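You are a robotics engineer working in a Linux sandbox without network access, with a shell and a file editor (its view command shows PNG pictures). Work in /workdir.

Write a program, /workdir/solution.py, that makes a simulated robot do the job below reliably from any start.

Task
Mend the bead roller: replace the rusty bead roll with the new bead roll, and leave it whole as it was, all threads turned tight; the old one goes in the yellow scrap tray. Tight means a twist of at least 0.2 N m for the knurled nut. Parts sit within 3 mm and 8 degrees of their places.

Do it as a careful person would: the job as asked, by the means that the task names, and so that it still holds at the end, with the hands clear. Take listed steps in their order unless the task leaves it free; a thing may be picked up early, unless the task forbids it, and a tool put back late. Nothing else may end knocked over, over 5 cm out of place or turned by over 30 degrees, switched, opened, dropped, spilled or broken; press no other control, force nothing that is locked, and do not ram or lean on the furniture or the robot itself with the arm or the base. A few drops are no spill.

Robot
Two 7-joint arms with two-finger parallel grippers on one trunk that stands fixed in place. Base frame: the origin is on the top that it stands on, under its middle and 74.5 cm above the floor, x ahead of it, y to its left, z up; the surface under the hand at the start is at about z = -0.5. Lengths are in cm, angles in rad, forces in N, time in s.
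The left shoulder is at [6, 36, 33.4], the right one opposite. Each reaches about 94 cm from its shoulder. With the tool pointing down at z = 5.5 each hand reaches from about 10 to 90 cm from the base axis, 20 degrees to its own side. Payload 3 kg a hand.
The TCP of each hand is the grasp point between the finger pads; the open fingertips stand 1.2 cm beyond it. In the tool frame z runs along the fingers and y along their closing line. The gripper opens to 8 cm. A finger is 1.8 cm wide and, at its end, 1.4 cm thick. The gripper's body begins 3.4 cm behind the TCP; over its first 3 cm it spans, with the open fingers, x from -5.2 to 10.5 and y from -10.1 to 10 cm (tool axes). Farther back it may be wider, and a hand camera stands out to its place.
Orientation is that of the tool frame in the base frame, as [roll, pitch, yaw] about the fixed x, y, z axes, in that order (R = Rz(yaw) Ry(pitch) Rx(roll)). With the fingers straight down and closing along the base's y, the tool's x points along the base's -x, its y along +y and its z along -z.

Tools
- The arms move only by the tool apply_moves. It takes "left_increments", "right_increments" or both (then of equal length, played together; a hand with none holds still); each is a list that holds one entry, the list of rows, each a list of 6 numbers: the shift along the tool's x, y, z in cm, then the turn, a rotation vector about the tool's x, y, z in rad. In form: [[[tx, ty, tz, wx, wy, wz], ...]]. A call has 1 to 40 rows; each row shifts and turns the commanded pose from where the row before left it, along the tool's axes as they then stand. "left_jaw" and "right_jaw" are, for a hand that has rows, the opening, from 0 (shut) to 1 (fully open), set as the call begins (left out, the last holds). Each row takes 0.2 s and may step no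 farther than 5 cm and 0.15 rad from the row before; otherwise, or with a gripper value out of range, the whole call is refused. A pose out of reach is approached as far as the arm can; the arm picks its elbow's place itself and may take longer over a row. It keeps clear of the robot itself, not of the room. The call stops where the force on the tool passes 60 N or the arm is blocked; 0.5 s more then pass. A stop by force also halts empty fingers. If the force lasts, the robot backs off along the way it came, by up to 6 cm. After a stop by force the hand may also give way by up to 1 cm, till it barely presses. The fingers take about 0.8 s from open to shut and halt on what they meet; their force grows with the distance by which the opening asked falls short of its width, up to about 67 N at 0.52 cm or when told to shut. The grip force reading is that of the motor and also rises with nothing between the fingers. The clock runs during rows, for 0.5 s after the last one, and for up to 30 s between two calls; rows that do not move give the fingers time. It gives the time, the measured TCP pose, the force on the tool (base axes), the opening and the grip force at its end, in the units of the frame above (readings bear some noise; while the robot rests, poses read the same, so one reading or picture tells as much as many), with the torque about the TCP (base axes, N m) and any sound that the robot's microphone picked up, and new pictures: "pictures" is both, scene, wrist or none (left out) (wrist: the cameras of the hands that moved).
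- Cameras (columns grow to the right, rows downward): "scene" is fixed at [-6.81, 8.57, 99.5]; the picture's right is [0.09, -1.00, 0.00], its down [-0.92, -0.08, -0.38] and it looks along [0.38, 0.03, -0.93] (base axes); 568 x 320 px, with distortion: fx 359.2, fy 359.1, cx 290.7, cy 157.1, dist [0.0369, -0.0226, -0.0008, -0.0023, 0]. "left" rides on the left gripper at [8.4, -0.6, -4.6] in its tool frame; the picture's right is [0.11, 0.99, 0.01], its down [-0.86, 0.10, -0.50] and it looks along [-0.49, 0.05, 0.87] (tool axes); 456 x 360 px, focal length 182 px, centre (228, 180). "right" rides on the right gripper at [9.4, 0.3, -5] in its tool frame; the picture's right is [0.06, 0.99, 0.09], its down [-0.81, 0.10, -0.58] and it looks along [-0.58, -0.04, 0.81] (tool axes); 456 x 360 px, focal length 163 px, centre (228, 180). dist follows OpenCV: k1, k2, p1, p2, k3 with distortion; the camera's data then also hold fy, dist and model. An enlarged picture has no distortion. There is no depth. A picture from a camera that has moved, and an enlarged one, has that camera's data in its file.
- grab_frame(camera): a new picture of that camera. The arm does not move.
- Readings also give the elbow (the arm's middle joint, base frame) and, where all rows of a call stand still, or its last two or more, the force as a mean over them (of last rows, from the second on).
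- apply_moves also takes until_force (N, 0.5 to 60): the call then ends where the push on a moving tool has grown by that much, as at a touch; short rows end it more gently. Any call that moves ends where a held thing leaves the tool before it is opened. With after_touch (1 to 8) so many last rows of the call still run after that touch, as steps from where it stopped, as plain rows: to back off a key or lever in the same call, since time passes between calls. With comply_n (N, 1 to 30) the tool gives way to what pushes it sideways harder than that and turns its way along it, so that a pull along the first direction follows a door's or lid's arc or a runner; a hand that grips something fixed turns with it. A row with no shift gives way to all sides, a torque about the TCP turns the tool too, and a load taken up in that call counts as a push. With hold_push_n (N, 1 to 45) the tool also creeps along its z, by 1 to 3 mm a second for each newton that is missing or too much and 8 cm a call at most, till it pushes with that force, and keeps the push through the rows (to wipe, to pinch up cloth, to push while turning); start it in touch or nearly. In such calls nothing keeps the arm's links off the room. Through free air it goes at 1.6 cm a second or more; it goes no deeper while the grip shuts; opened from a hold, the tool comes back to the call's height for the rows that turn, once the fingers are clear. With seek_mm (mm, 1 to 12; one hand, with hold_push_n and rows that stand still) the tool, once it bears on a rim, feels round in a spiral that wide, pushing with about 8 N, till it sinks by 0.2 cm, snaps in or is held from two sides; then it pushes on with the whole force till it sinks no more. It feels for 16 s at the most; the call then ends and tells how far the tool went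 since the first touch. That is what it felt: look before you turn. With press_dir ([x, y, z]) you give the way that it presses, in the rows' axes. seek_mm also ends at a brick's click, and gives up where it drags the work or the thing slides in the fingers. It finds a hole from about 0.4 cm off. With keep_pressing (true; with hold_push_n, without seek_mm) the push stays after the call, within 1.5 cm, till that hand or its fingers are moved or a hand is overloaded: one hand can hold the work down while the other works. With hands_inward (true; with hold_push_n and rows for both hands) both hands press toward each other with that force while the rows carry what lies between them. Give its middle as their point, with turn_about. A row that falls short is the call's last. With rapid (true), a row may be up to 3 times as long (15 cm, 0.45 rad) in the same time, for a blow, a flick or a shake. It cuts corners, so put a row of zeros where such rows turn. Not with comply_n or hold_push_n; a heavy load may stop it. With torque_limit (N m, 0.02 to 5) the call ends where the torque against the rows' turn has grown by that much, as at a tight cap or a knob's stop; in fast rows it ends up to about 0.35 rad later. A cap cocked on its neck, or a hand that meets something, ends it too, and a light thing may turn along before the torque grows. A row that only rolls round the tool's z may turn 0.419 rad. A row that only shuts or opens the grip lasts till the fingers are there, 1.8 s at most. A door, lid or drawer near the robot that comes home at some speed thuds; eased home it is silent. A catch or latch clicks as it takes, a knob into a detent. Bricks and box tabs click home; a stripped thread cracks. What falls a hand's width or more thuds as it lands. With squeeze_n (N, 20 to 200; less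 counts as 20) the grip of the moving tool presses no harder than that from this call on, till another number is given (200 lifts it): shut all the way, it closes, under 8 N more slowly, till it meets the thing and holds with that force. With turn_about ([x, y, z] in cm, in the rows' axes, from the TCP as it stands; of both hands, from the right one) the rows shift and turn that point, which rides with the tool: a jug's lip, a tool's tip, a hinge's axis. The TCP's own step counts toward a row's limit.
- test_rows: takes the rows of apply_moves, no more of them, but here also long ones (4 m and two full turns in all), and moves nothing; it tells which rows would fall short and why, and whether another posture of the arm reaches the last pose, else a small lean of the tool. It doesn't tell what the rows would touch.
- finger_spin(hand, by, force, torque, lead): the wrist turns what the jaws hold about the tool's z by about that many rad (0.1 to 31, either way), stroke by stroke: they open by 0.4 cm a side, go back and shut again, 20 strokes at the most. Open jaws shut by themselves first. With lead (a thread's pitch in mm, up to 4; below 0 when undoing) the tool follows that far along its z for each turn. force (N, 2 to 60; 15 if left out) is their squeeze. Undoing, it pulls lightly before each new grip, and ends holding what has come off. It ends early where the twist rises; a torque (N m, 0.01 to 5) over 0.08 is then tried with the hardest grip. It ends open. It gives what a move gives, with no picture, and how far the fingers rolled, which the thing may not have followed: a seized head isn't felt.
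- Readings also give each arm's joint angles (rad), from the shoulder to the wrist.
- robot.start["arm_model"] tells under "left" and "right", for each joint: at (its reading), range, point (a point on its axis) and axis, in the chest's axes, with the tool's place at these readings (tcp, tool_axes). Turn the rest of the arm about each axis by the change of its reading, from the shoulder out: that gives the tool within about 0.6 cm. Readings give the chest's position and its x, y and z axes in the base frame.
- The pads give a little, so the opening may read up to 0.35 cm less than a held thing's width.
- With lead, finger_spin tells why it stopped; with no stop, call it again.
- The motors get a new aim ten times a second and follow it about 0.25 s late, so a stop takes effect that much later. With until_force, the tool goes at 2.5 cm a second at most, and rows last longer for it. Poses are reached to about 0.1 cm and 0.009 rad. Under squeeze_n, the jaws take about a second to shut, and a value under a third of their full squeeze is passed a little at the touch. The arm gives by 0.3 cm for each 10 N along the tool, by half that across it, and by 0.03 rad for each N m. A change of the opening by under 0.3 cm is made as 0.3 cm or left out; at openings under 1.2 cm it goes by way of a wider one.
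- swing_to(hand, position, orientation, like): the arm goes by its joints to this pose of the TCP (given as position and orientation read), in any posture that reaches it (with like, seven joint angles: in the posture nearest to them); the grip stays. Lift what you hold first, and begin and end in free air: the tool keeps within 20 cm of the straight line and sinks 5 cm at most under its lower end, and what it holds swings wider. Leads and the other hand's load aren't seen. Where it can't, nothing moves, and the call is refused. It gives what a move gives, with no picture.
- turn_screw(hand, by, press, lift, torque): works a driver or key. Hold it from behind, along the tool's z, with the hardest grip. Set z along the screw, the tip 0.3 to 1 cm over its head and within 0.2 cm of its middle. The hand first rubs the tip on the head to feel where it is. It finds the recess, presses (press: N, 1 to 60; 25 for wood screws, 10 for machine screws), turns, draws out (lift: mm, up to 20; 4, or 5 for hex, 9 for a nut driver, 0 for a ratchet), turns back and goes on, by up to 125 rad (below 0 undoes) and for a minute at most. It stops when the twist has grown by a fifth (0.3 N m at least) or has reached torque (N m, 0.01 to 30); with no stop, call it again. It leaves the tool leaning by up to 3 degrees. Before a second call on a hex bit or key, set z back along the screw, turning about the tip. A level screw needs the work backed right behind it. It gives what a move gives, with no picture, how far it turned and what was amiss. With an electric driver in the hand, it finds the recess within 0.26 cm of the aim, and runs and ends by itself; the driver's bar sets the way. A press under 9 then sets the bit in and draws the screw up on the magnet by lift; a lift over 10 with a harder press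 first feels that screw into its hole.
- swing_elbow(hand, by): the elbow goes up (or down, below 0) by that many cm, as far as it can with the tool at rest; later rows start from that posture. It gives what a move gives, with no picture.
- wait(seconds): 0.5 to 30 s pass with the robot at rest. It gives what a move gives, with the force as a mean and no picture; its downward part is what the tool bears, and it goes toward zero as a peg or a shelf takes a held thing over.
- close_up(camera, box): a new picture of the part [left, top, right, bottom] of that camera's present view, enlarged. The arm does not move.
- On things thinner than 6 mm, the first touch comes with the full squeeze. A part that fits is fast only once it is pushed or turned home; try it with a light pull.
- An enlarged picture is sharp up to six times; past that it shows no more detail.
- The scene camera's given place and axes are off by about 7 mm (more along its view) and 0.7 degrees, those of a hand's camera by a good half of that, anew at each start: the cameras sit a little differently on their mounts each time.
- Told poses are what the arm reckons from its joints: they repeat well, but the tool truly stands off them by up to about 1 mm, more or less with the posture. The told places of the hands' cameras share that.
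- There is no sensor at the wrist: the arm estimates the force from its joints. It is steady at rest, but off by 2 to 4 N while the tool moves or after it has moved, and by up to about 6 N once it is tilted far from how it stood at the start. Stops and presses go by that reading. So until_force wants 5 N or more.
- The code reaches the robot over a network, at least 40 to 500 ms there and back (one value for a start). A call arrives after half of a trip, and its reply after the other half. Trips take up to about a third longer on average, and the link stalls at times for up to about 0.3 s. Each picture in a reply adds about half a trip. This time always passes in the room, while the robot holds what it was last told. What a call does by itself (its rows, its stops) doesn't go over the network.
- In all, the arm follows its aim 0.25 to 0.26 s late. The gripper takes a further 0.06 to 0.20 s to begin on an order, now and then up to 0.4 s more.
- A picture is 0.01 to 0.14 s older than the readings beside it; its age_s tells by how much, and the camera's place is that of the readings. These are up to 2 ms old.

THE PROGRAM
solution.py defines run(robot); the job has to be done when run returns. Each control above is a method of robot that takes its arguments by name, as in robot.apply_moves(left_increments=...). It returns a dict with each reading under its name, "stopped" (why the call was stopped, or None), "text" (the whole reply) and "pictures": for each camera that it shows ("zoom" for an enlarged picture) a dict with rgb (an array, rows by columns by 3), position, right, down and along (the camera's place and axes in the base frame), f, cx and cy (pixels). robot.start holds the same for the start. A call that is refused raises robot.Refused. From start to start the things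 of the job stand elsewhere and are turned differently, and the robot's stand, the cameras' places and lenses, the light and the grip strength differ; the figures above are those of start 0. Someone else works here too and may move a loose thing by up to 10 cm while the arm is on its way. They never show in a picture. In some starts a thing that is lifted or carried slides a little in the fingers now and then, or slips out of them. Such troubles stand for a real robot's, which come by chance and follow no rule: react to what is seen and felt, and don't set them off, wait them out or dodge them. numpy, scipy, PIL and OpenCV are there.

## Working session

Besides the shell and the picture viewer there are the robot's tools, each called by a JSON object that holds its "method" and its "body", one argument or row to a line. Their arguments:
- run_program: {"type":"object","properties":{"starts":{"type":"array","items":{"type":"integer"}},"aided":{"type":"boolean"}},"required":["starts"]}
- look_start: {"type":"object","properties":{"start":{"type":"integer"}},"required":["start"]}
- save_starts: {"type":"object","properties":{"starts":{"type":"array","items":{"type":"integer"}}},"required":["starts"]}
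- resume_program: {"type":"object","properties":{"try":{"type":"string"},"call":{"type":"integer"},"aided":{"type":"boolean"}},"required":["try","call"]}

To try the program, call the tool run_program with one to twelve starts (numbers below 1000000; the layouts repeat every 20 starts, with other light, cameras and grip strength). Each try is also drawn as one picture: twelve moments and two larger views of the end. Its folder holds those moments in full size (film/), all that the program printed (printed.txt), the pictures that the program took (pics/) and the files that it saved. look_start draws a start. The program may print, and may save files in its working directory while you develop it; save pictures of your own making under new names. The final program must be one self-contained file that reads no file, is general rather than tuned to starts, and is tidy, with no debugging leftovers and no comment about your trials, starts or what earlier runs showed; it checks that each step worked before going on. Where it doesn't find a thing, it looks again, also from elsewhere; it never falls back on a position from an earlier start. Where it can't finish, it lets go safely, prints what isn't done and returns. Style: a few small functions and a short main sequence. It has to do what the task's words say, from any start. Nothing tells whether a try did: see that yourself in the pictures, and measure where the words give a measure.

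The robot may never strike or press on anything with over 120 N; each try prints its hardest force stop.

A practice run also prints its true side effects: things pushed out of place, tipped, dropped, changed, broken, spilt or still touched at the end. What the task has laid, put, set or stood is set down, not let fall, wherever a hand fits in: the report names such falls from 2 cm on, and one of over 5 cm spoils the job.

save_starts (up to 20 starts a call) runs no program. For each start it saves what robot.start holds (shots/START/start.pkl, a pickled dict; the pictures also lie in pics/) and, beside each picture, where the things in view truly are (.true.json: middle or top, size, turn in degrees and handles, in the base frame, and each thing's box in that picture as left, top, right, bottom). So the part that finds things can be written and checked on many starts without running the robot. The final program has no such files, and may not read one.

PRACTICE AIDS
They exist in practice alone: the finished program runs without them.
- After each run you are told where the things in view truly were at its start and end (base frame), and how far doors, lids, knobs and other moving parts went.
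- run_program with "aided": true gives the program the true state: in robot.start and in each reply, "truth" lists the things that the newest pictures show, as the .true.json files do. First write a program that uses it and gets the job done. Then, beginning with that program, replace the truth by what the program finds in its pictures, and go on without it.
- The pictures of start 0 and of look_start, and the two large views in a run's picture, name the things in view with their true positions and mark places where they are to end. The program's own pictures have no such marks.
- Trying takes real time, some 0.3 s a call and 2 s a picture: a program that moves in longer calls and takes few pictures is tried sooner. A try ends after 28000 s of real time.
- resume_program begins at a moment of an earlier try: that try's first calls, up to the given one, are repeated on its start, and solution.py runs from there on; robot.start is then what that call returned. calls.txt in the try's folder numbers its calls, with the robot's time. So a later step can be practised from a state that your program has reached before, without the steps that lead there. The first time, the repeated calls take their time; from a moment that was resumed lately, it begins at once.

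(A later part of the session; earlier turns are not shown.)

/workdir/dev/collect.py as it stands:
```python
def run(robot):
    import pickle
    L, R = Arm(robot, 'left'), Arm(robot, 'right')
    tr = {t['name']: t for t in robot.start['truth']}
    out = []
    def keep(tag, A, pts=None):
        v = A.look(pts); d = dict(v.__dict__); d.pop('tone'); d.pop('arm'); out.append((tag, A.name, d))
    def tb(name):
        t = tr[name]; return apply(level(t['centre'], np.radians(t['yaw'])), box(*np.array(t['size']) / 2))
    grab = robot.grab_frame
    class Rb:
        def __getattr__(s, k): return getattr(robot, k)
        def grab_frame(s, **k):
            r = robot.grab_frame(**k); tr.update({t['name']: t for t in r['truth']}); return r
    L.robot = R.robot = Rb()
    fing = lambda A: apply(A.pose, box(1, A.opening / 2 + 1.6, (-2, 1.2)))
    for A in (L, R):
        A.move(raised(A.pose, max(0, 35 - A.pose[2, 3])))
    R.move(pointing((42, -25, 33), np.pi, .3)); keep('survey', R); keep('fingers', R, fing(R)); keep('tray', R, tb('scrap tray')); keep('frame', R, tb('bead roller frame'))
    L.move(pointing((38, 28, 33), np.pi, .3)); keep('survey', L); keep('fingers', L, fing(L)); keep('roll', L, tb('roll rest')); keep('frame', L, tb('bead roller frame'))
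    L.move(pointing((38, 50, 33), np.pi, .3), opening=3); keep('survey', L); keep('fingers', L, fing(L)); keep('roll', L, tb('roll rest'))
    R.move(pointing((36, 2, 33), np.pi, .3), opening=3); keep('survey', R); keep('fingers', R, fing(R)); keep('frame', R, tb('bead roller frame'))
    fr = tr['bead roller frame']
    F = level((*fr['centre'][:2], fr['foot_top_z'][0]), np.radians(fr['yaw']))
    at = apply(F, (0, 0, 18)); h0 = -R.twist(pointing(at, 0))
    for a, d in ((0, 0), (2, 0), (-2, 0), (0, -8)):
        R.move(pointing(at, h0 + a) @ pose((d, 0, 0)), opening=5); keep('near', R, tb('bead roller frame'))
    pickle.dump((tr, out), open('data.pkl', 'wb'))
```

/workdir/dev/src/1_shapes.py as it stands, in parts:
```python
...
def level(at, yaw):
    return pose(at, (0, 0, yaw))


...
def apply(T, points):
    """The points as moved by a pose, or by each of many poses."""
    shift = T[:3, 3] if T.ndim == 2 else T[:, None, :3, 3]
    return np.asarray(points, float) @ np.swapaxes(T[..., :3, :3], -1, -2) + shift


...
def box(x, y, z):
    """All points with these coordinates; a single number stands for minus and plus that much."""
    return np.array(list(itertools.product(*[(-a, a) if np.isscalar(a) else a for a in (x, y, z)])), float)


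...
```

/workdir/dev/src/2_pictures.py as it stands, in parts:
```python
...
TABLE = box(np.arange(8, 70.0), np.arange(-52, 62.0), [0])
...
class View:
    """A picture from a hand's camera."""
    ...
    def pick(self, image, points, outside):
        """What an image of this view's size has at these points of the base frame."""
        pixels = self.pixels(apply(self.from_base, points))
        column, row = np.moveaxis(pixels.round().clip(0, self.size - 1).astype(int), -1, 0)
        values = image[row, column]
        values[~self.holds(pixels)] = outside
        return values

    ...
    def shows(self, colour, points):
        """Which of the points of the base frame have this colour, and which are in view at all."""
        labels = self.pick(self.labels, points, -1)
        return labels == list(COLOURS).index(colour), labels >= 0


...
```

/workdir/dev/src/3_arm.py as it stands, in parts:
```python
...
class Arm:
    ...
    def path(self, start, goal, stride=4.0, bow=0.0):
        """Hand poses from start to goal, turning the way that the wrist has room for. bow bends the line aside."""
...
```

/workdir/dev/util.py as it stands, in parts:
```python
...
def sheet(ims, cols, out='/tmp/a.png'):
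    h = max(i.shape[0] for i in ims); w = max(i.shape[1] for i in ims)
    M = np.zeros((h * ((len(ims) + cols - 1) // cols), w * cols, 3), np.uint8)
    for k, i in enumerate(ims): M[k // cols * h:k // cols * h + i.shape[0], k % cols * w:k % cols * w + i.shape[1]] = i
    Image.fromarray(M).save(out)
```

{"method": "run_program", "body": {
  "starts": [1,2,3,6,7,9,10,11,15,16,17,18],
  "aided": true
}}

```text
start 1: the program ran to its end; ended at 30 s after 28 calls; force stops 0; side effects: none; picture: runs/012_start1/film.png
truly, at the start (base frame, cm): bead roller frame middle [22.5, 11.0, 5.3], turned -125.0 degrees; new bead roll middle [32.1, 36.6, 2.8], turned 157.0 degrees; bridge bar middle [22.5, 11.0, 9.6], turned -125.0 degrees; bearing keeper middle [25.4, 15.1, 8.0], turned -125.0 degrees; bearing keeper middle [19.7, 6.9, 8.0], turned -125.0 degrees; knurled nut middle [27.1, 17.6, 10.9], turned -169.0 degrees; knurled nut middle [18.0, 4.4, 10.9], turned -111.0 degrees; rusty bead roll middle [22.5, 11.0, 6.1], turned -125.0 degrees; yellow scrap tray top [22.3, -15.7, 0.2], turned -111.0 degrees; bead roller leaflet middle [51.7, 9.4, 13.1], turned -92.0 degrees; roll rest middle [32.9, 38.7, 1.6], turned -96.0 degrees
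truly, at the end (base frame, cm): bead roller frame middle [22.5, 11.0, 5.3], turned -125.0 degrees; new bead roll middle [32.1, 36.6, 2.8], turned 157.0 degrees; bridge bar middle [22.5, 11.0, 9.6], turned -125.0 degrees; bearing keeper middle [25.4, 15.1, 8.0], turned -125.0 degrees; knurled nut middle [27.1, 17.6, 10.9], turned -169.0 degrees; knurled nut middle [18.0, 4.4, 10.9], turned -111.0 degrees; rusty bead roll middle [22.5, 11.0, 6.1], turned -125.0 degrees; roll rest middle [32.9, 38.7, 1.6], turned -96.0 degrees; bead roller leaflet middle [51.7, 9.4, 13.1], turned -92.0 degrees; scrap tray middle [22.3, -15.7, 1.4], turned -111.0 degrees

start 2: the program ran to its end; ended at 30 s after 28 calls; force stops 0; side effects: none; picture: runs/012_start2/film.png
truly, at the start (base frame, cm): bead roller frame middle [21.3, 1.1, 5.2], turned -82.0 degrees; new bead roll middle [23.5, 33.4, 2.8], turned -167.0 degrees; bridge bar middle [21.3, 1.1, 9.3], turned -82.0 degrees; knurled nut middle [20.2, 8.6, 10.5], turned 79.0 degrees; knurled nut middle [22.4, -6.5, 10.4], turned 39.0 degrees; rusty bead roll middle [21.3, 1.1, 6.0], turned -82.0 degrees; yellow scrap tray top [28.1, -27.1, 0.3], turned -112.0 degrees; bead roller leaflet middle [51.5, 12.4, 13.2], turned -85.0 degrees; scrap tray middle [28.1, -27.1, 1.4], turned -112.0 degrees
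truly, at the end (base frame, cm): bead roller frame middle [21.3, 1.1, 5.2], turned -82.0 degrees; new bead roll middle [23.5, 33.4, 2.8], turned -167.0 degrees; bridge bar middle [21.3, 1.1, 9.3], turned -82.0 degrees; knurled nut middle [20.2, 8.6, 10.5], turned 79.0 degrees; roll rest middle [22.7, 34.3, 1.7], turned -81.0 degrees; bead roller leaflet middle [51.5, 12.4, 13.2], turned -85.0 degrees; shop rag middle [42.6, 83.1, 17.0], its own corners [[37.1, 89.2, 16.2], [43.9, 90.9, 16.3], [54.8, 82.7, 18.8], [39.5, 70.7, 16.4]], 53% lying open; scrap tray middle [28.1, -27.1, 1.4], turned -112.0 degrees

start 3: the program ran to its end; ended at 34 s after 28 calls; force stops 0; side effects: none; picture: runs/012_start3/film.png
truly, at the start (base frame, cm): bead roller frame middle [28.9, 21.4, 4.7], turned -115.0 degrees; new bead roll middle [28.5, 47.1, 2.2], turned 152.0 degrees; bridge bar middle [28.9, 21.4, 8.9], turned -115.0 degrees; bearing keeper middle [30.9, 25.8, 7.3], turned -115.0 degrees; bearing keeper middle [26.8, 16.9, 7.3], turned -115.0 degrees; knurled nut middle [32.2, 28.5, 10.0], turned -115.0 degrees; knurled nut middle [25.6, 14.3, 10.0], turned -115.0 degrees; rusty bead roll middle [28.9, 21.4, 5.4], turned -115.0 degrees; yellow scrap tray top [33.1, -11.4, -0.3], turned -88.0 degrees; bead roller leaflet middle [56.7, 19.9, 12.5], turned -92.0 degrees; roll rest middle [27.7, 45.9, 1.0], turned -93.0 degrees
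truly, at the end (base frame, cm): bead roller frame middle [28.9, 21.4, 4.7], turned -115.0 degrees; new bead roll middle [28.5, 47.1, 2.2], turned 152.0 degrees; bridge bar middle [28.9, 21.4, 8.9], turned -115.0 degrees; bearing keeper middle [30.9, 25.8, 7.3], turned -115.0 degrees; knurled nut middle [32.2, 28.5, 10.0], turned -115.0 degrees; rusty bead roll middle [28.9, 21.4, 5.4], turned -115.0 degrees; roll rest middle [27.7, 45.9, 1.0], turned -93.0 degrees; bead roller leaflet middle [56.7, 19.9, 12.5], turned -92.0 degrees; scrap tray middle [33.1, -11.4, 0.8], turned -88.0 degrees

start 6: the program ran to its end; ended at 29 s after 28 calls; force stops 0; side effects: none; picture: runs/012_start6/film.png
truly, at the start (base frame, cm): bead roller frame middle [35.9, 1.4, 4.8], turned -98.0 degrees; new bead roll middle [35.0, 27.8, 2.4], turned 17.0 degrees; bridge bar middle [35.9, 1.4, 9.0], turned -98.0 degrees; bearing keeper middle [36.5, 6.2, 7.4], turned -98.0 degrees; bearing keeper middle [35.3, -3.4, 7.4], turned -98.0 degrees; knurled nut middle [36.9, 9.1, 10.0], turned -98.0 degrees; knurled nut middle [34.9, -6.2, 10.0], turned -98.0 degrees; rusty bead roll middle [35.9, 1.4, 5.6], turned -98.0 degrees; yellow scrap tray top [32.0, -24.5, -0.1], turned -106.0 degrees; bead roller leaflet middle [57.6, 1.4, 12.7], turned -95.0 degrees; scrap tray middle [32.0, -24.5, 1.0], turned -106.0 degrees; roll rest middle [35.5, 26.8, 1.2], turned -118.0 degrees
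truly, at the end (base frame, cm): bead roller frame middle [35.9, 1.4, 4.8], turned -98.0 degrees; new bead roll middle [35.0, 27.8, 2.4], turned 17.0 degrees; bridge bar middle [35.9, 1.4, 9.0], turned -98.0 degrees; bearing keeper middle [36.5, 6.2, 7.4], turned -98.0 degrees; bearing keeper middle [35.3, -3.4, 7.4], turned -98.0 degrees; knurled nut middle [36.9, 9.1, 10.0], turned -98.0 degrees; rusty bead roll middle [35.9, 1.4, 5.6], turned -98.0 degrees; roll rest middle [35.5, 26.8, 1.2], turned -118.0 degrees; bead roller leaflet middle [57.6, 1.4, 12.7], turned -95.0 degrees; orange t-shirt middle [29.3, 71.3, 3.6], its own corners (two of the hem, then the upper outer ends) [[18.4, 72.4, 0.2], [31.1, 72.3, -0.4], [18.6, 61.9, 0.6], [22.2, 78.8, -0.4]], the middle of its top edge [40.8, 68.1, 0.0], 13% lying open; scrap tray middle [32.0, -24.5, 1.0], turned -106.0 degrees; shop rag middle [64.3, 76.6, 16.6], its own corners [[60.1, 83.7, 15.7], [67.2, 84.0, 15.8], [76.3, 73.9, 18.3], [59.0, 65.0, 15.9]], 53% lying open

start 7: the program ran to its end; ended at 27 s after 28 calls; force stops 0; side effects: none; picture: runs/012_start7/film.png
truly, at the start (base frame, cm): bead roller frame middle [26.4, 15.1, 5.2], turned -75.0 degrees; new bead roll middle [25.9, 40.6, 2.8], turned -161.0 degrees; bridge bar middle [26.4, 15.1, 9.3], turned -75.0 degrees; bearing keeper middle [25.1, 19.7, 7.7], turned -75.0 degrees; bearing keeper middle [27.6, 10.5, 7.7], turned -75.0 degrees; knurled nut middle [24.4, 22.4, 10.4], turned 170.0 degrees; knurled nut middle [28.3, 7.8, 10.5], turned 177.0 degrees; rusty bead roll middle [26.4, 15.1, 5.9], turned -75.0 degrees; bead roller leaflet middle [49.1, 11.8, 13.2], turned -96.0 degrees; roll rest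 middle [25.3, 42.3, 1.6], turned -89.0 degrees
truly, at the end (base frame, cm): bead roller frame middle [26.4, 15.1, 5.2], turned -75.0 degrees; new bead roll middle [25.9, 40.6, 2.8], turned -161.0 degrees; bridge bar middle [26.4, 15.1, 9.3], turned -75.0 degrees; bearing keeper middle [25.1, 19.7, 7.7], turned -75.0 degrees; bearing keeper middle [27.6, 10.5, 7.7], turned -75.0 degrees; knurled nut middle [24.4, 22.4, 10.4], turned 170.0 degrees; knurled nut middle [28.3, 7.8, 10.5], turned 177.0 degrees; rusty bead roll middle [26.4, 15.1, 5.9], turned -75.0 degrees; roll rest middle [25.3, 42.3, 1.6], turned -89.0 degrees; bead roller leaflet middle [49.1, 11.8, 13.2], turned -96.0 degrees; scrap tray middle [22.4, -16.0, 1.3], turned -74.0 degrees; shop rag middle [55.3, 86.2, 17.0], its own corners [[51.1, 93.3, 16.1], [58.2, 93.7, 16.2], [67.3, 83.5, 18.8], [49.9, 74.7, 16.4]], 53% lying open

start 9: the program ran to its end; ended at 32 s after 28 calls; force stops 0; side effects: none; picture: runs/012_start9/film.png
truly, at the start (base frame, cm): bead roller frame middle [37.5, 18.6, 5.2], turned -76.0 degrees; new bead roll middle [32.0, 41.4, 2.7], turned 21.0 degrees; bridge bar middle [37.5, 18.6, 9.5], turned -76.0 degrees; bearing keeper middle [36.3, 23.4, 7.8], turned -76.0 degrees; bearing keeper middle [38.8, 13.8, 7.8], turned -76.0 degrees; knurled nut middle [35.6, 26.3, 10.6], turned -76.0 degrees; knurled nut middle [39.5, 10.9, 10.6], turned 177.0 degrees; rusty bead roll middle [37.5, 18.6, 5.9], turned -76.0 degrees; roll rest middle [32.0, 41.4, 1.5], turned -123.0 degrees; bead roller leaflet middle [59.2, 10.1, 13.0], turned -91.0 degrees
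truly, at the end (base frame, cm): bead roller frame middle [37.5, 18.6, 5.2], turned -76.0 degrees; new bead roll middle [32.0, 41.4, 2.7], turned 21.0 degrees; bridge bar middle [37.5, 18.6, 9.5], turned -76.0 degrees; bearing keeper middle [36.3, 23.4, 7.8], turned -76.0 degrees; bearing keeper middle [38.8, 13.8, 7.8], turned -76.0 degrees; knurled nut middle [35.6, 26.3, 10.6], turned -76.0 degrees; knurled nut middle [39.5, 10.9, 10.6], turned 177.0 degrees; rusty bead roll middle [37.5, 18.6, 5.9], turned -76.0 degrees; roll rest middle [32.0, 41.4, 1.5], turned -123.0 degrees; bead roller leaflet middle [59.2, 10.1, 13.0], turned -91.0 degrees

start 10: the program ran to its end; ended at 32 s after 28 calls; force stops 0; side effects: none; picture: runs/012_start10/film.png
truly, at the start (base frame, cm): bead roller frame middle [33.5, 10.3, 5.0], turned -133.0 degrees; new bead roll middle [39.7, 44.8, 2.7], turned 154.0 degrees; bridge bar middle [33.5, 10.3, 9.0], turned -133.0 degrees; bearing keeper middle [36.7, 13.6, 7.5], turned -133.0 degrees; bearing keeper middle [30.3, 6.9, 7.5], turned -133.0 degrees; knurled nut middle [38.6, 15.6, 10.1], turned -133.0 degrees; knurled nut middle [28.4, 4.9, 10.1], turned -133.0 degrees; rusty bead roll middle [33.5, 10.3, 5.8], turned -133.0 degrees; yellow scrap tray top [24.6, -18.5, 0.3], turned -99.0 degrees; bead roller leaflet middle [58.8, 16.8, 13.2], turned -90.0 degrees; roll rest middle [38.0, 46.1, 1.6], turned -76.0 degrees
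truly, at the end (base frame, cm): bead roller frame middle [33.5, 10.3, 5.0], turned -133.0 degrees; new bead roll middle [39.7, 44.8, 2.7], turned 154.0 degrees; bridge bar middle [33.5, 10.3, 9.0], turned -133.0 degrees; bearing keeper middle [36.7, 13.6, 7.5], turned -133.0 degrees; bearing keeper middle [30.3, 6.9, 7.5], turned -133.0 degrees; knurled nut middle [38.6, 15.6, 10.1], turned -133.0 degrees; knurled nut middle [28.4, 4.9, 10.1], turned -133.0 degrees; rusty bead roll middle [33.5, 10.3, 5.8], turned -133.0 degrees; yellow scrap tray top [24.6, -18.5, 0.3], turned -99.0 degrees; bead roller leaflet middle [58.8, 16.8, 13.2], turned -90.0 degrees; roll rest middle [38.0, 46.1, 1.6], turned -76.0 degrees; scrap tray middle [24.6, -18.5, 1.5], turned -99.0 degrees; orange t-shirt middle [29.9, 81.4, 4.0], its own corners (two of the hem, then the upper outer ends) [[19.0, 82.5, 0.7], [31.8, 82.4, 0.1], [19.3, 72.1, 1.0], [22.9, 88.9, 0.1]], the middle of its top edge [41.5, 78.1, 0.5], 13% lying open

start 11: the program ran to its end; ended at 44 s after 28 calls; force stops 0; side effects: none; picture: runs/012_start11/film.png
truly, at the start (base frame, cm): bead roller frame middle [19.0, 18.1, 4.9], turned -96.0 degrees; new bead roll middle [27.3, 42.0, 2.5], turned -164.0 degrees; bridge bar middle [19.0, 18.1, 9.0], turned -96.0 degrees; bearing keeper middle [18.5, 13.4, 7.4], turned -96.0 degrees; knurled nut middle [19.8, 25.7, 10.0], turned -96.0 degrees; knurled nut middle [18.2, 10.5, 10.2], turned -82.0 degrees; rusty bead roll middle [19.0, 18.1, 5.6], turned -96.0 degrees; yellow scrap tray top [27.2, -17.2, 0.0], turned -97.0 degrees; bead roller leaflet middle [58.0, 9.8, 12.9], turned -93.0 degrees; roll rest middle [29.0,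 41.6, 1.3], turned -129.0 degrees; shop rag middle [56.0, 89.0, 16.7], its own corners [[51.1, 95.7, 15.8], [58.1, 96.7, 15.9], [68.1, 87.4, 18.5], [51.7, 76.9, 16.1]], 53% lying open
truly, at the end (base frame, cm): bead roller frame middle [19.0, 18.1, 4.9], turned -96.0 degrees; new bead roll middle [27.3, 42.0, 2.5], turned -164.0 degrees; bridge bar middle [19.0, 18.1, 9.0], turned -96.0 degrees; bearing keeper middle [19.5, 22.9, 7.4], turned -96.0 degrees; bearing keeper middle [18.5, 13.4, 7.4], turned -96.0 degrees; knurled nut middle [19.8, 25.7, 10.0], turned -96.0 degrees; knurled nut middle [18.2, 10.5, 10.2], turned -82.0 degrees; rusty bead roll middle [19.0, 18.1, 5.6], turned -96.0 degrees; yellow scrap tray top [27.2, -17.2, 0.0], turned -97.0 degrees; roll rest middle [29.0, 41.6, 1.3], turned -129.0 degrees; bead roller leaflet middle [58.0, 9.8, 12.9], turned -93.0 degrees; scrap tray middle [27.2, -17.2, 1.2], turned -97.0 degrees

start 15: the program ran to its end; ended at 28 s after 28 calls; force stops 0; side effects: none; picture: runs/012_start15/film.png
truly, at the start (base frame, cm): bead roller frame middle [38.8, 10.3, 4.9], turned -108.0 degrees; new bead roll middle [31.8, 37.9, 2.4], turned 140.0 degrees; bridge bar middle [38.8, 10.3, 9.2], turned -108.0 degrees; bearing keeper middle [40.3, 15.1, 7.5], turned -108.0 degrees; bearing keeper middle [37.3, 5.5, 7.5], turned -108.0 degrees; knurled nut middle [41.2, 17.9, 10.4], turned -74.0 degrees; knurled nut middle [36.4, 2.7, 10.3], turned -108.0 degrees; rusty bead roll middle [38.8, 10.3, 5.7], turned -108.0 degrees; yellow scrap tray top [36.8, -21.9, -0.2], turned -122.0 degrees; bead roller leaflet middle [59.7, 2.8, 12.6], turned -90.0 degrees; scrap tray middle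 [36.8, -21.9, 0.9], turned -122.0 degrees; roll rest middle [33.2, 37.0, 1.2], turned -90.0 degrees
truly, at the end (base frame, cm): bead roller frame middle [38.8, 10.3, 4.9], turned -108.0 degrees; new bead roll middle [31.8, 37.9, 2.4], turned 140.0 degrees; bridge bar middle [38.8, 10.3, 9.2], turned -108.0 degrees; bearing keeper middle [40.3, 15.1, 7.5], turned -108.0 degrees; bearing keeper middle [37.3, 5.5, 7.5], turned -108.0 degrees; knurled nut middle [41.2, 17.9, 10.4], turned -74.0 degrees; knurled nut middle [36.4, 2.7, 10.3], turned -108.0 degrees; rusty bead roll middle [38.8, 10.3, 5.7], turned -108.0 degrees; roll rest middle [33.2, 37.0, 1.2], turned -90.0 degrees; bead roller leaflet middle [59.7, 2.8, 12.6], turned -90.0 degrees; shop rag middle [53.6, 84.3, 16.4], its own corners [[48.3, 90.7, 15.6], [55.2, 92.2, 15.7], [65.9, 83.6, 18.2], [50.2, 72.1, 15.8]], 53% lying open; orange t-shirt middle [19.8, 73.4, 3.5], its own corners (two of the hem, then the upper outer ends) [[8.9, 72.8, 0.1], [21.5, 74.7, -0.5], [10.8, 62.5, 0.4], [11.7, 79.7, -0.5]], the middle of its top edge [31.8, 72.2, -0.1], 13% lying open; scrap tray middle [36.8, -21.9, 0.9], turned -122.0 degrees

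start 16: the program ran to its end; ended at 33 s after 28 calls; force stops 0; side effects: none; picture: runs/012_start16/film.png
truly, at the start (base frame, cm): bead roller frame middle [21.6, 15.5, 4.5], turned -5.0 degrees; new bead roll middle [25.3, 33.3, 2.1], turned -179.0 degrees; bridge bar middle [21.6, 15.5, 8.6], turned -5.0 degrees; bearing keeper middle [16.8, 15.8, 7.0], turned -5.0 degrees; bearing keeper middle [26.3, 15.1, 7.0], turned -5.0 degrees; knurled nut middle [14.0, 16.1, 9.9], turned 72.0 degrees; knurled nut middle [29.1, 14.8, 9.8], turned -145.0 degrees; rusty bead roll middle [21.6, 15.5, 5.2], turned -5.0 degrees; yellow scrap tray top [23.0, -18.1, -0.4], turned -82.0 degrees; bead roller leaflet middle [50.7, 3.2, 12.5], turned -98.0 degrees; shop rag middle [54.8, 85.1, 16.3], its own corners [[50.4, 92.1, 15.5], [57.4, 92.6, 15.6], [66.8, 82.8, 18.1], [49.8, 73.4, 15.7]], 53% lying open; roll rest middle [26.1, 35.3, 1.0], turned -90.0 degrees
truly, at the end (base frame, cm): bead roller frame middle [21.6, 15.5, 4.5], turned -5.0 degrees; new bead roll middle [25.3, 33.3, 2.1], turned -179.0 degrees; bridge bar middle [21.6, 15.5, 8.6], turned -5.0 degrees; bearing keeper middle [16.8, 15.8, 7.0], turned -5.0 degrees; bearing keeper middle [26.3, 15.1, 7.0], turned -5.0 degrees; knurled nut middle [14.0, 16.1, 9.9], turned 72.0 degrees; knurled nut middle [29.1, 14.8, 9.8], turned -145.0 degrees; rusty bead roll middle [21.6, 15.5, 5.2], turned -5.0 degrees; roll rest middle [26.1, 35.3, 1.0], turned -90.0 degrees; bead roller leaflet middle [50.7, 3.2, 12.5], turned -98.0 degrees; shop rag middle [54.8, 85.1, 16.3], its own corners [[50.4, 92.1, 15.5], [57.4, 92.6, 15.6], [66.8, 82.8, 18.1], [49.8, 73.4, 15.7]], 53%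 lying open; orange t-shirt middle [19.9, 78.8, 3.4], its own corners (two of the hem, then the upper outer ends) [[8.9, 79.6, 0.0], [21.7, 79.9, -0.6], [9.5, 69.1, 0.3], [12.6, 86.1, -0.6]], the middle of its top edge [31.5, 75.9, -0.2], 13% lying open

start 17: the program ran to its end; ended at 28 s after 28 calls; force stops 0; side effects: none; picture: runs/012_start17/film.png
truly, at the start (base frame, cm): bead roller frame middle [25.1, 5.2, 5.0], turned -163.0 degrees; new bead roll middle [34.2, 34.6, 2.6], turned 22.0 degrees; bridge bar middle [25.1, 5.2, 9.1], turned -163.0 degrees; knurled nut middle [32.5, 7.5, 10.2], turned -163.0 degrees; knurled nut middle [17.8, 2.9, 10.2], turned -163.0 degrees; yellow scrap tray top [31.5, -15.1, 0.1], turned -90.0 degrees; bead roller leaflet middle [55.6, 21.2, 12.9], turned -79.0 degrees; roll rest middle [33.3, 36.5, 1.4], turned -51.0 degrees; scrap tray middle [31.5, -15.1, 1.2], turned -90.0 degrees
truly, at the end (base frame, cm): bead roller frame middle [25.1, 5.2, 5.0], turned -163.0 degrees; new bead roll middle [34.2, 34.6, 2.6], turned 22.0 degrees; bridge bar middle [25.1, 5.2, 9.1], turned -163.0 degrees; bearing keeper middle [29.7, 6.6, 7.5], turned -163.0 degrees; knurled nut middle [32.5, 7.5, 10.2], turned -163.0 degrees; knurled nut middle [17.8, 2.9, 10.2], turned -163.0 degrees; rusty bead roll middle [25.1, 5.2, 5.7], turned -163.0 degrees; roll rest middle [33.3, 36.5, 1.4], turned -51.0 degrees; scrap tray middle [31.5, -15.1, 1.2], turned -90.0 degrees; bead roller leaflet middle [55.6, 21.2, 12.9], turned -79.0 degrees; shop rag middle [49.4, 90.3, 16.7], its own corners [[44.0, 96.5, 15.9], [50.9, 98.1, 16.0], [61.7, 89.8, 18.5], [46.2, 77.9, 16.1]], 53% lying open

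start 18: the program ran to its end; ended at 38 s after 28 calls; force stops 0; side effects: none; picture: runs/012_start18/film.png
truly, at the start (base frame, cm): bead roller frame middle [25.8, 10.5, 5.0], turned -144.0 degrees; new bead roll middle [33.8, 38.3, 2.9], turned 97.0 degrees; bridge bar middle [25.8, 10.5, 9.0], turned -144.0 degrees; bearing keeper middle [29.6, 13.3, 7.5], turned -144.0 degrees; bearing keeper middle [21.9, 7.7, 7.5], turned -144.0 degrees; knurled nut middle [31.9, 15.0, 10.2], turned 149.0 degrees; knurled nut middle [19.6, 6.0, 10.1], turned -144.0 degrees; rusty bead roll middle [25.8, 10.5, 5.7], turned -144.0 degrees; yellow scrap tray top [36.2, -11.2, 0.1], turned -130.0 degrees; roll rest middle [33.9, 38.3, 1.4], turned -83.0 degrees; bead roller leaflet middle [60.8, 15.6, 13.0], turned -91.0 degrees; scrap tray middle [36.2, -11.2, 1.2], turned -130.0 degrees
truly, at the end (base frame, cm): bead roller frame middle [25.8, 10.5, 5.0], turned -144.0 degrees; new bead roll middle [33.8, 38.3, 2.9], turned 97.0 degrees; bridge bar middle [25.8, 10.5, 9.0], turned -144.0 degrees; bearing keeper middle [29.6, 13.3, 7.5], turned -144.0 degrees; bearing keeper middle [21.9, 7.7, 7.5], turned -144.0 degrees; knurled nut middle [31.9, 15.0, 10.2], turned 149.0 degrees; knurled nut middle [19.6, 6.0, 10.1], turned -144.0 degrees; rusty bead roll middle [25.8, 10.5, 5.7], turned -144.0 degrees; roll rest middle [33.9, 38.3, 1.4], turned -83.0 degrees; scrap tray middle [36.2, -11.2, 1.2], turned -130.0 degrees; bead roller leaflet middle [60.8, 15.6, 13.0], turned -91.0 degrees; orange t-shirt middle [26.2, 81.9, 3.8], its own corners (two of the hem, then the upper outer ends) [[15.2, 82.1, 0.5], [27.9, 83.0, -0.2], [16.3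, 71.7, 0.8], [18.6, 88.8, -0.2]], the middle of its top edge [38.0, 79.5, 0.2], 13% lying open
```

```bash
cd /workdir
cat > dev/data.py <<'E'
import pickle, numpy as np, cv2, glob, types
STARTS=(1,2,3,6,7,9,10,11,15,16,17,18)
def module():
    S=types.ModuleType('S')
    for f in sorted(glob.glob('/workdir/dev/src/*.py')): exec(compile(open(f).read(),f,'exec'),S.__dict__)
    return S
def load(S, st):
    tr, out = pickle.load(open(f'/workdir/runs/012_start{st}/data.pkl','rb')); res=[]; arms={}
    for tag, hand, d in out:
        v = S.View.__new__(S.View); v.__dict__.update(d)
        v.tone = np.sqrt(cv2.GaussianBlur(v.rgb.astype(np.float32), (0, 0), 0.7) + 4)
        if hand not in arms:
            a=arms[hand]=S.Arm.__new__(S.Arm); a.name=hand; a.told_mount=v.told_mount; a.lens_error=np.eye(4); a.load=None
        v.tag, v.arm = tag, arms[hand]
        res.append(v)
    return tr, res, arms
E
cat > /tmp/t1.py <<'E'
import sys; sys.path.insert(0,'/workdir/dev')
import data,time; from util import *
S=data.module(); globals().update({k:v for k,v in S.__dict__.items() if k[0]!='_'})
pal=np.array([(40,120,40),(200,200,200),(0,120,200),(255,220,0),(200,140,80),(180,40,0),(0,0,0)],np.uint8)
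ims=[]
for st in data.STARTS:
    tr,vs,arms=data.load(S,st)
    sv=[v for v in vs if v.tag=='survey']; v=sv[1 if st%2 else 0]
    t=time.time(); v.labels
    ims+=[cv2.resize(v.rgb,(320,253)),cv2.resize(pal[v.labels],(320,253))]
print(time.time()-t)
sheet(ims,6)
E
python3 /tmp/t1.py
```

```text
0.03474760055541992
```

View /tmp/a.png

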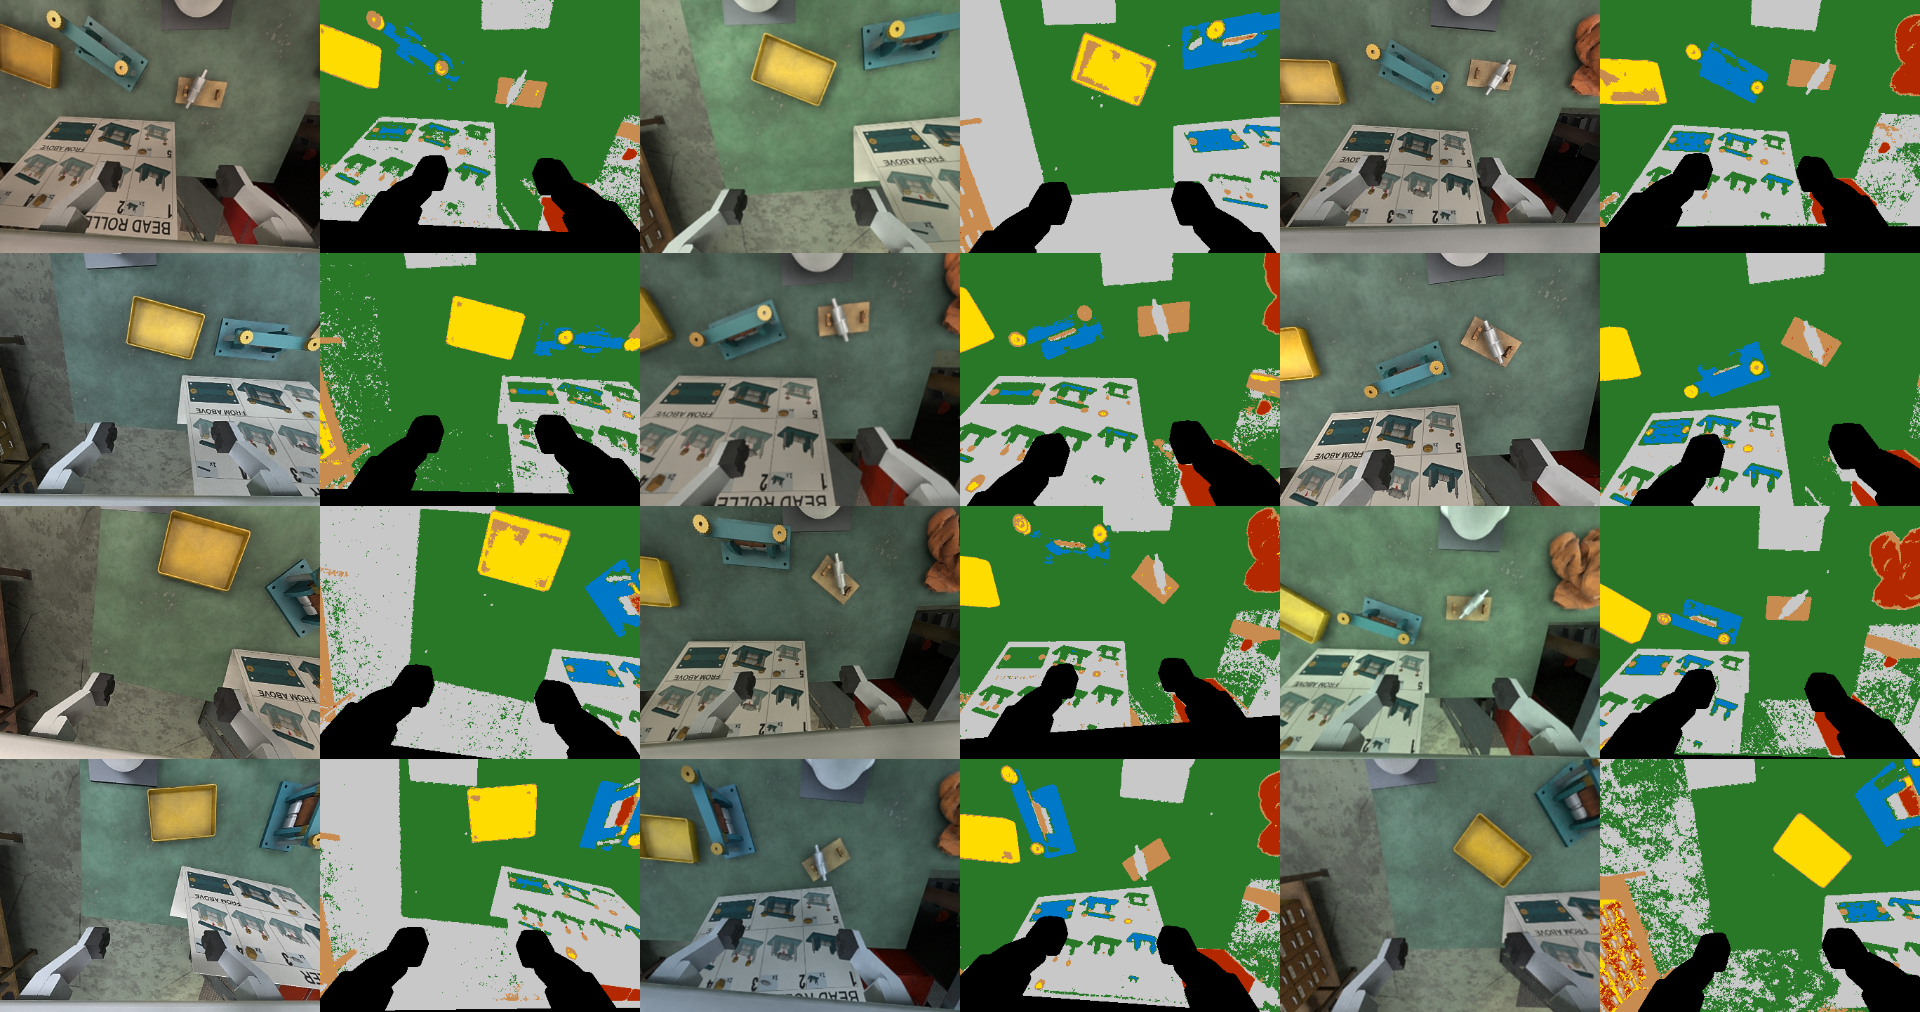

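```bash
cd /workdir && cat > /tmp/t2.py <<'E'
import sys; sys.path.insert(0,'/workdir/dev')
import data,time; from util import *
S=data.module(); globals().update({k:v for k,v in S.__dict__.items() if k[0]!='_'})
ims=[]
L=np.linspace
for st in data.STARTS:
    tr,vs,arms=data.load(S,st)
    im=np.zeros((400,400,3),np.uint8); z0=tr['bead roller frame']['foot_top_z'][0]
    P=lambda n,z=z0: level((*tr[n]['centre'][:2],z),np.radians(tr[n]['yaw']))
    cls=[((0,140,255),apply(P('bead roller frame'),box(L(-9,9,20),(-4.5,-3.8,3.8,4.5),[1.1]))),((0,255,255),apply(P('bead roller frame'),box(L(-5,5,20),(-.4,.4),[9.8]))),
      ((255,255,0),apply(P('scrap tray'),box(L(-7,7,10),L(-4,4,8),[1]))),((255,255,255),apply(P('new bead roll',z0+3),box(L(-3,3,20),(-.4,.4),[0]))),
      ((255,120,0),apply(P('roll rest'),box(L(-6.3,6.3,14),(-3,3),[1.1]))),((255,0,255),apply(P('bead roller frame'),box((-8.3,-8,-7.3,7.3,8,8.3),L(-.7,.7,4),[11]))),
      ((255,0,0),box(L(15,70,20),L(-62,-53,6),[z0])),((0,255,0),np.vstack([box(L(47,58,10),L(-41,-28,10),[z0]),box(L(44,58,8),L(50,56,5),[z0])]))]
    for k in np.arange(-1,1.01,.1):
        c=(70,70,70) if abs(k*2-round(k*2))<.01 else (30,30,30)
        cv2.line(im,(int(170+k*280),0),(int(170+k*280),400),c); cv2.line(im,(0,int(130-k*280)),(400,int(130-k*280)),c)
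    for v in vs:
        if v.tag!='survey': continue
        logs = np.log(cv2.GaussianBlur(v.rgb.astype(np.float32),(0,0),1) + 8.0); hues = logs[..., ::2] - logs[..., 1:2]
        table = v.pick(hues, TABLE[::3], 0); green = table[table.sum(axis=1) < -0.1]
        mat = green[cKDTree(green).query_ball_point(green, 0.05, return_length=True).argmax()]
        for c,p in cls:
            h=v.pick(hues,p,9)[v.shows('mat',p)[1]]-mat
            for a,b in h: cv2.circle(im,(int(170+a*280),int(130-b*280)),1,c,-1)
    cv2.putText(im,str(st),(5,390),0,.7,(255,255,255)); ims.append(im)
sheet(ims,4)
E
python3 /tmp/t2.py
```

```text
(no output)
```

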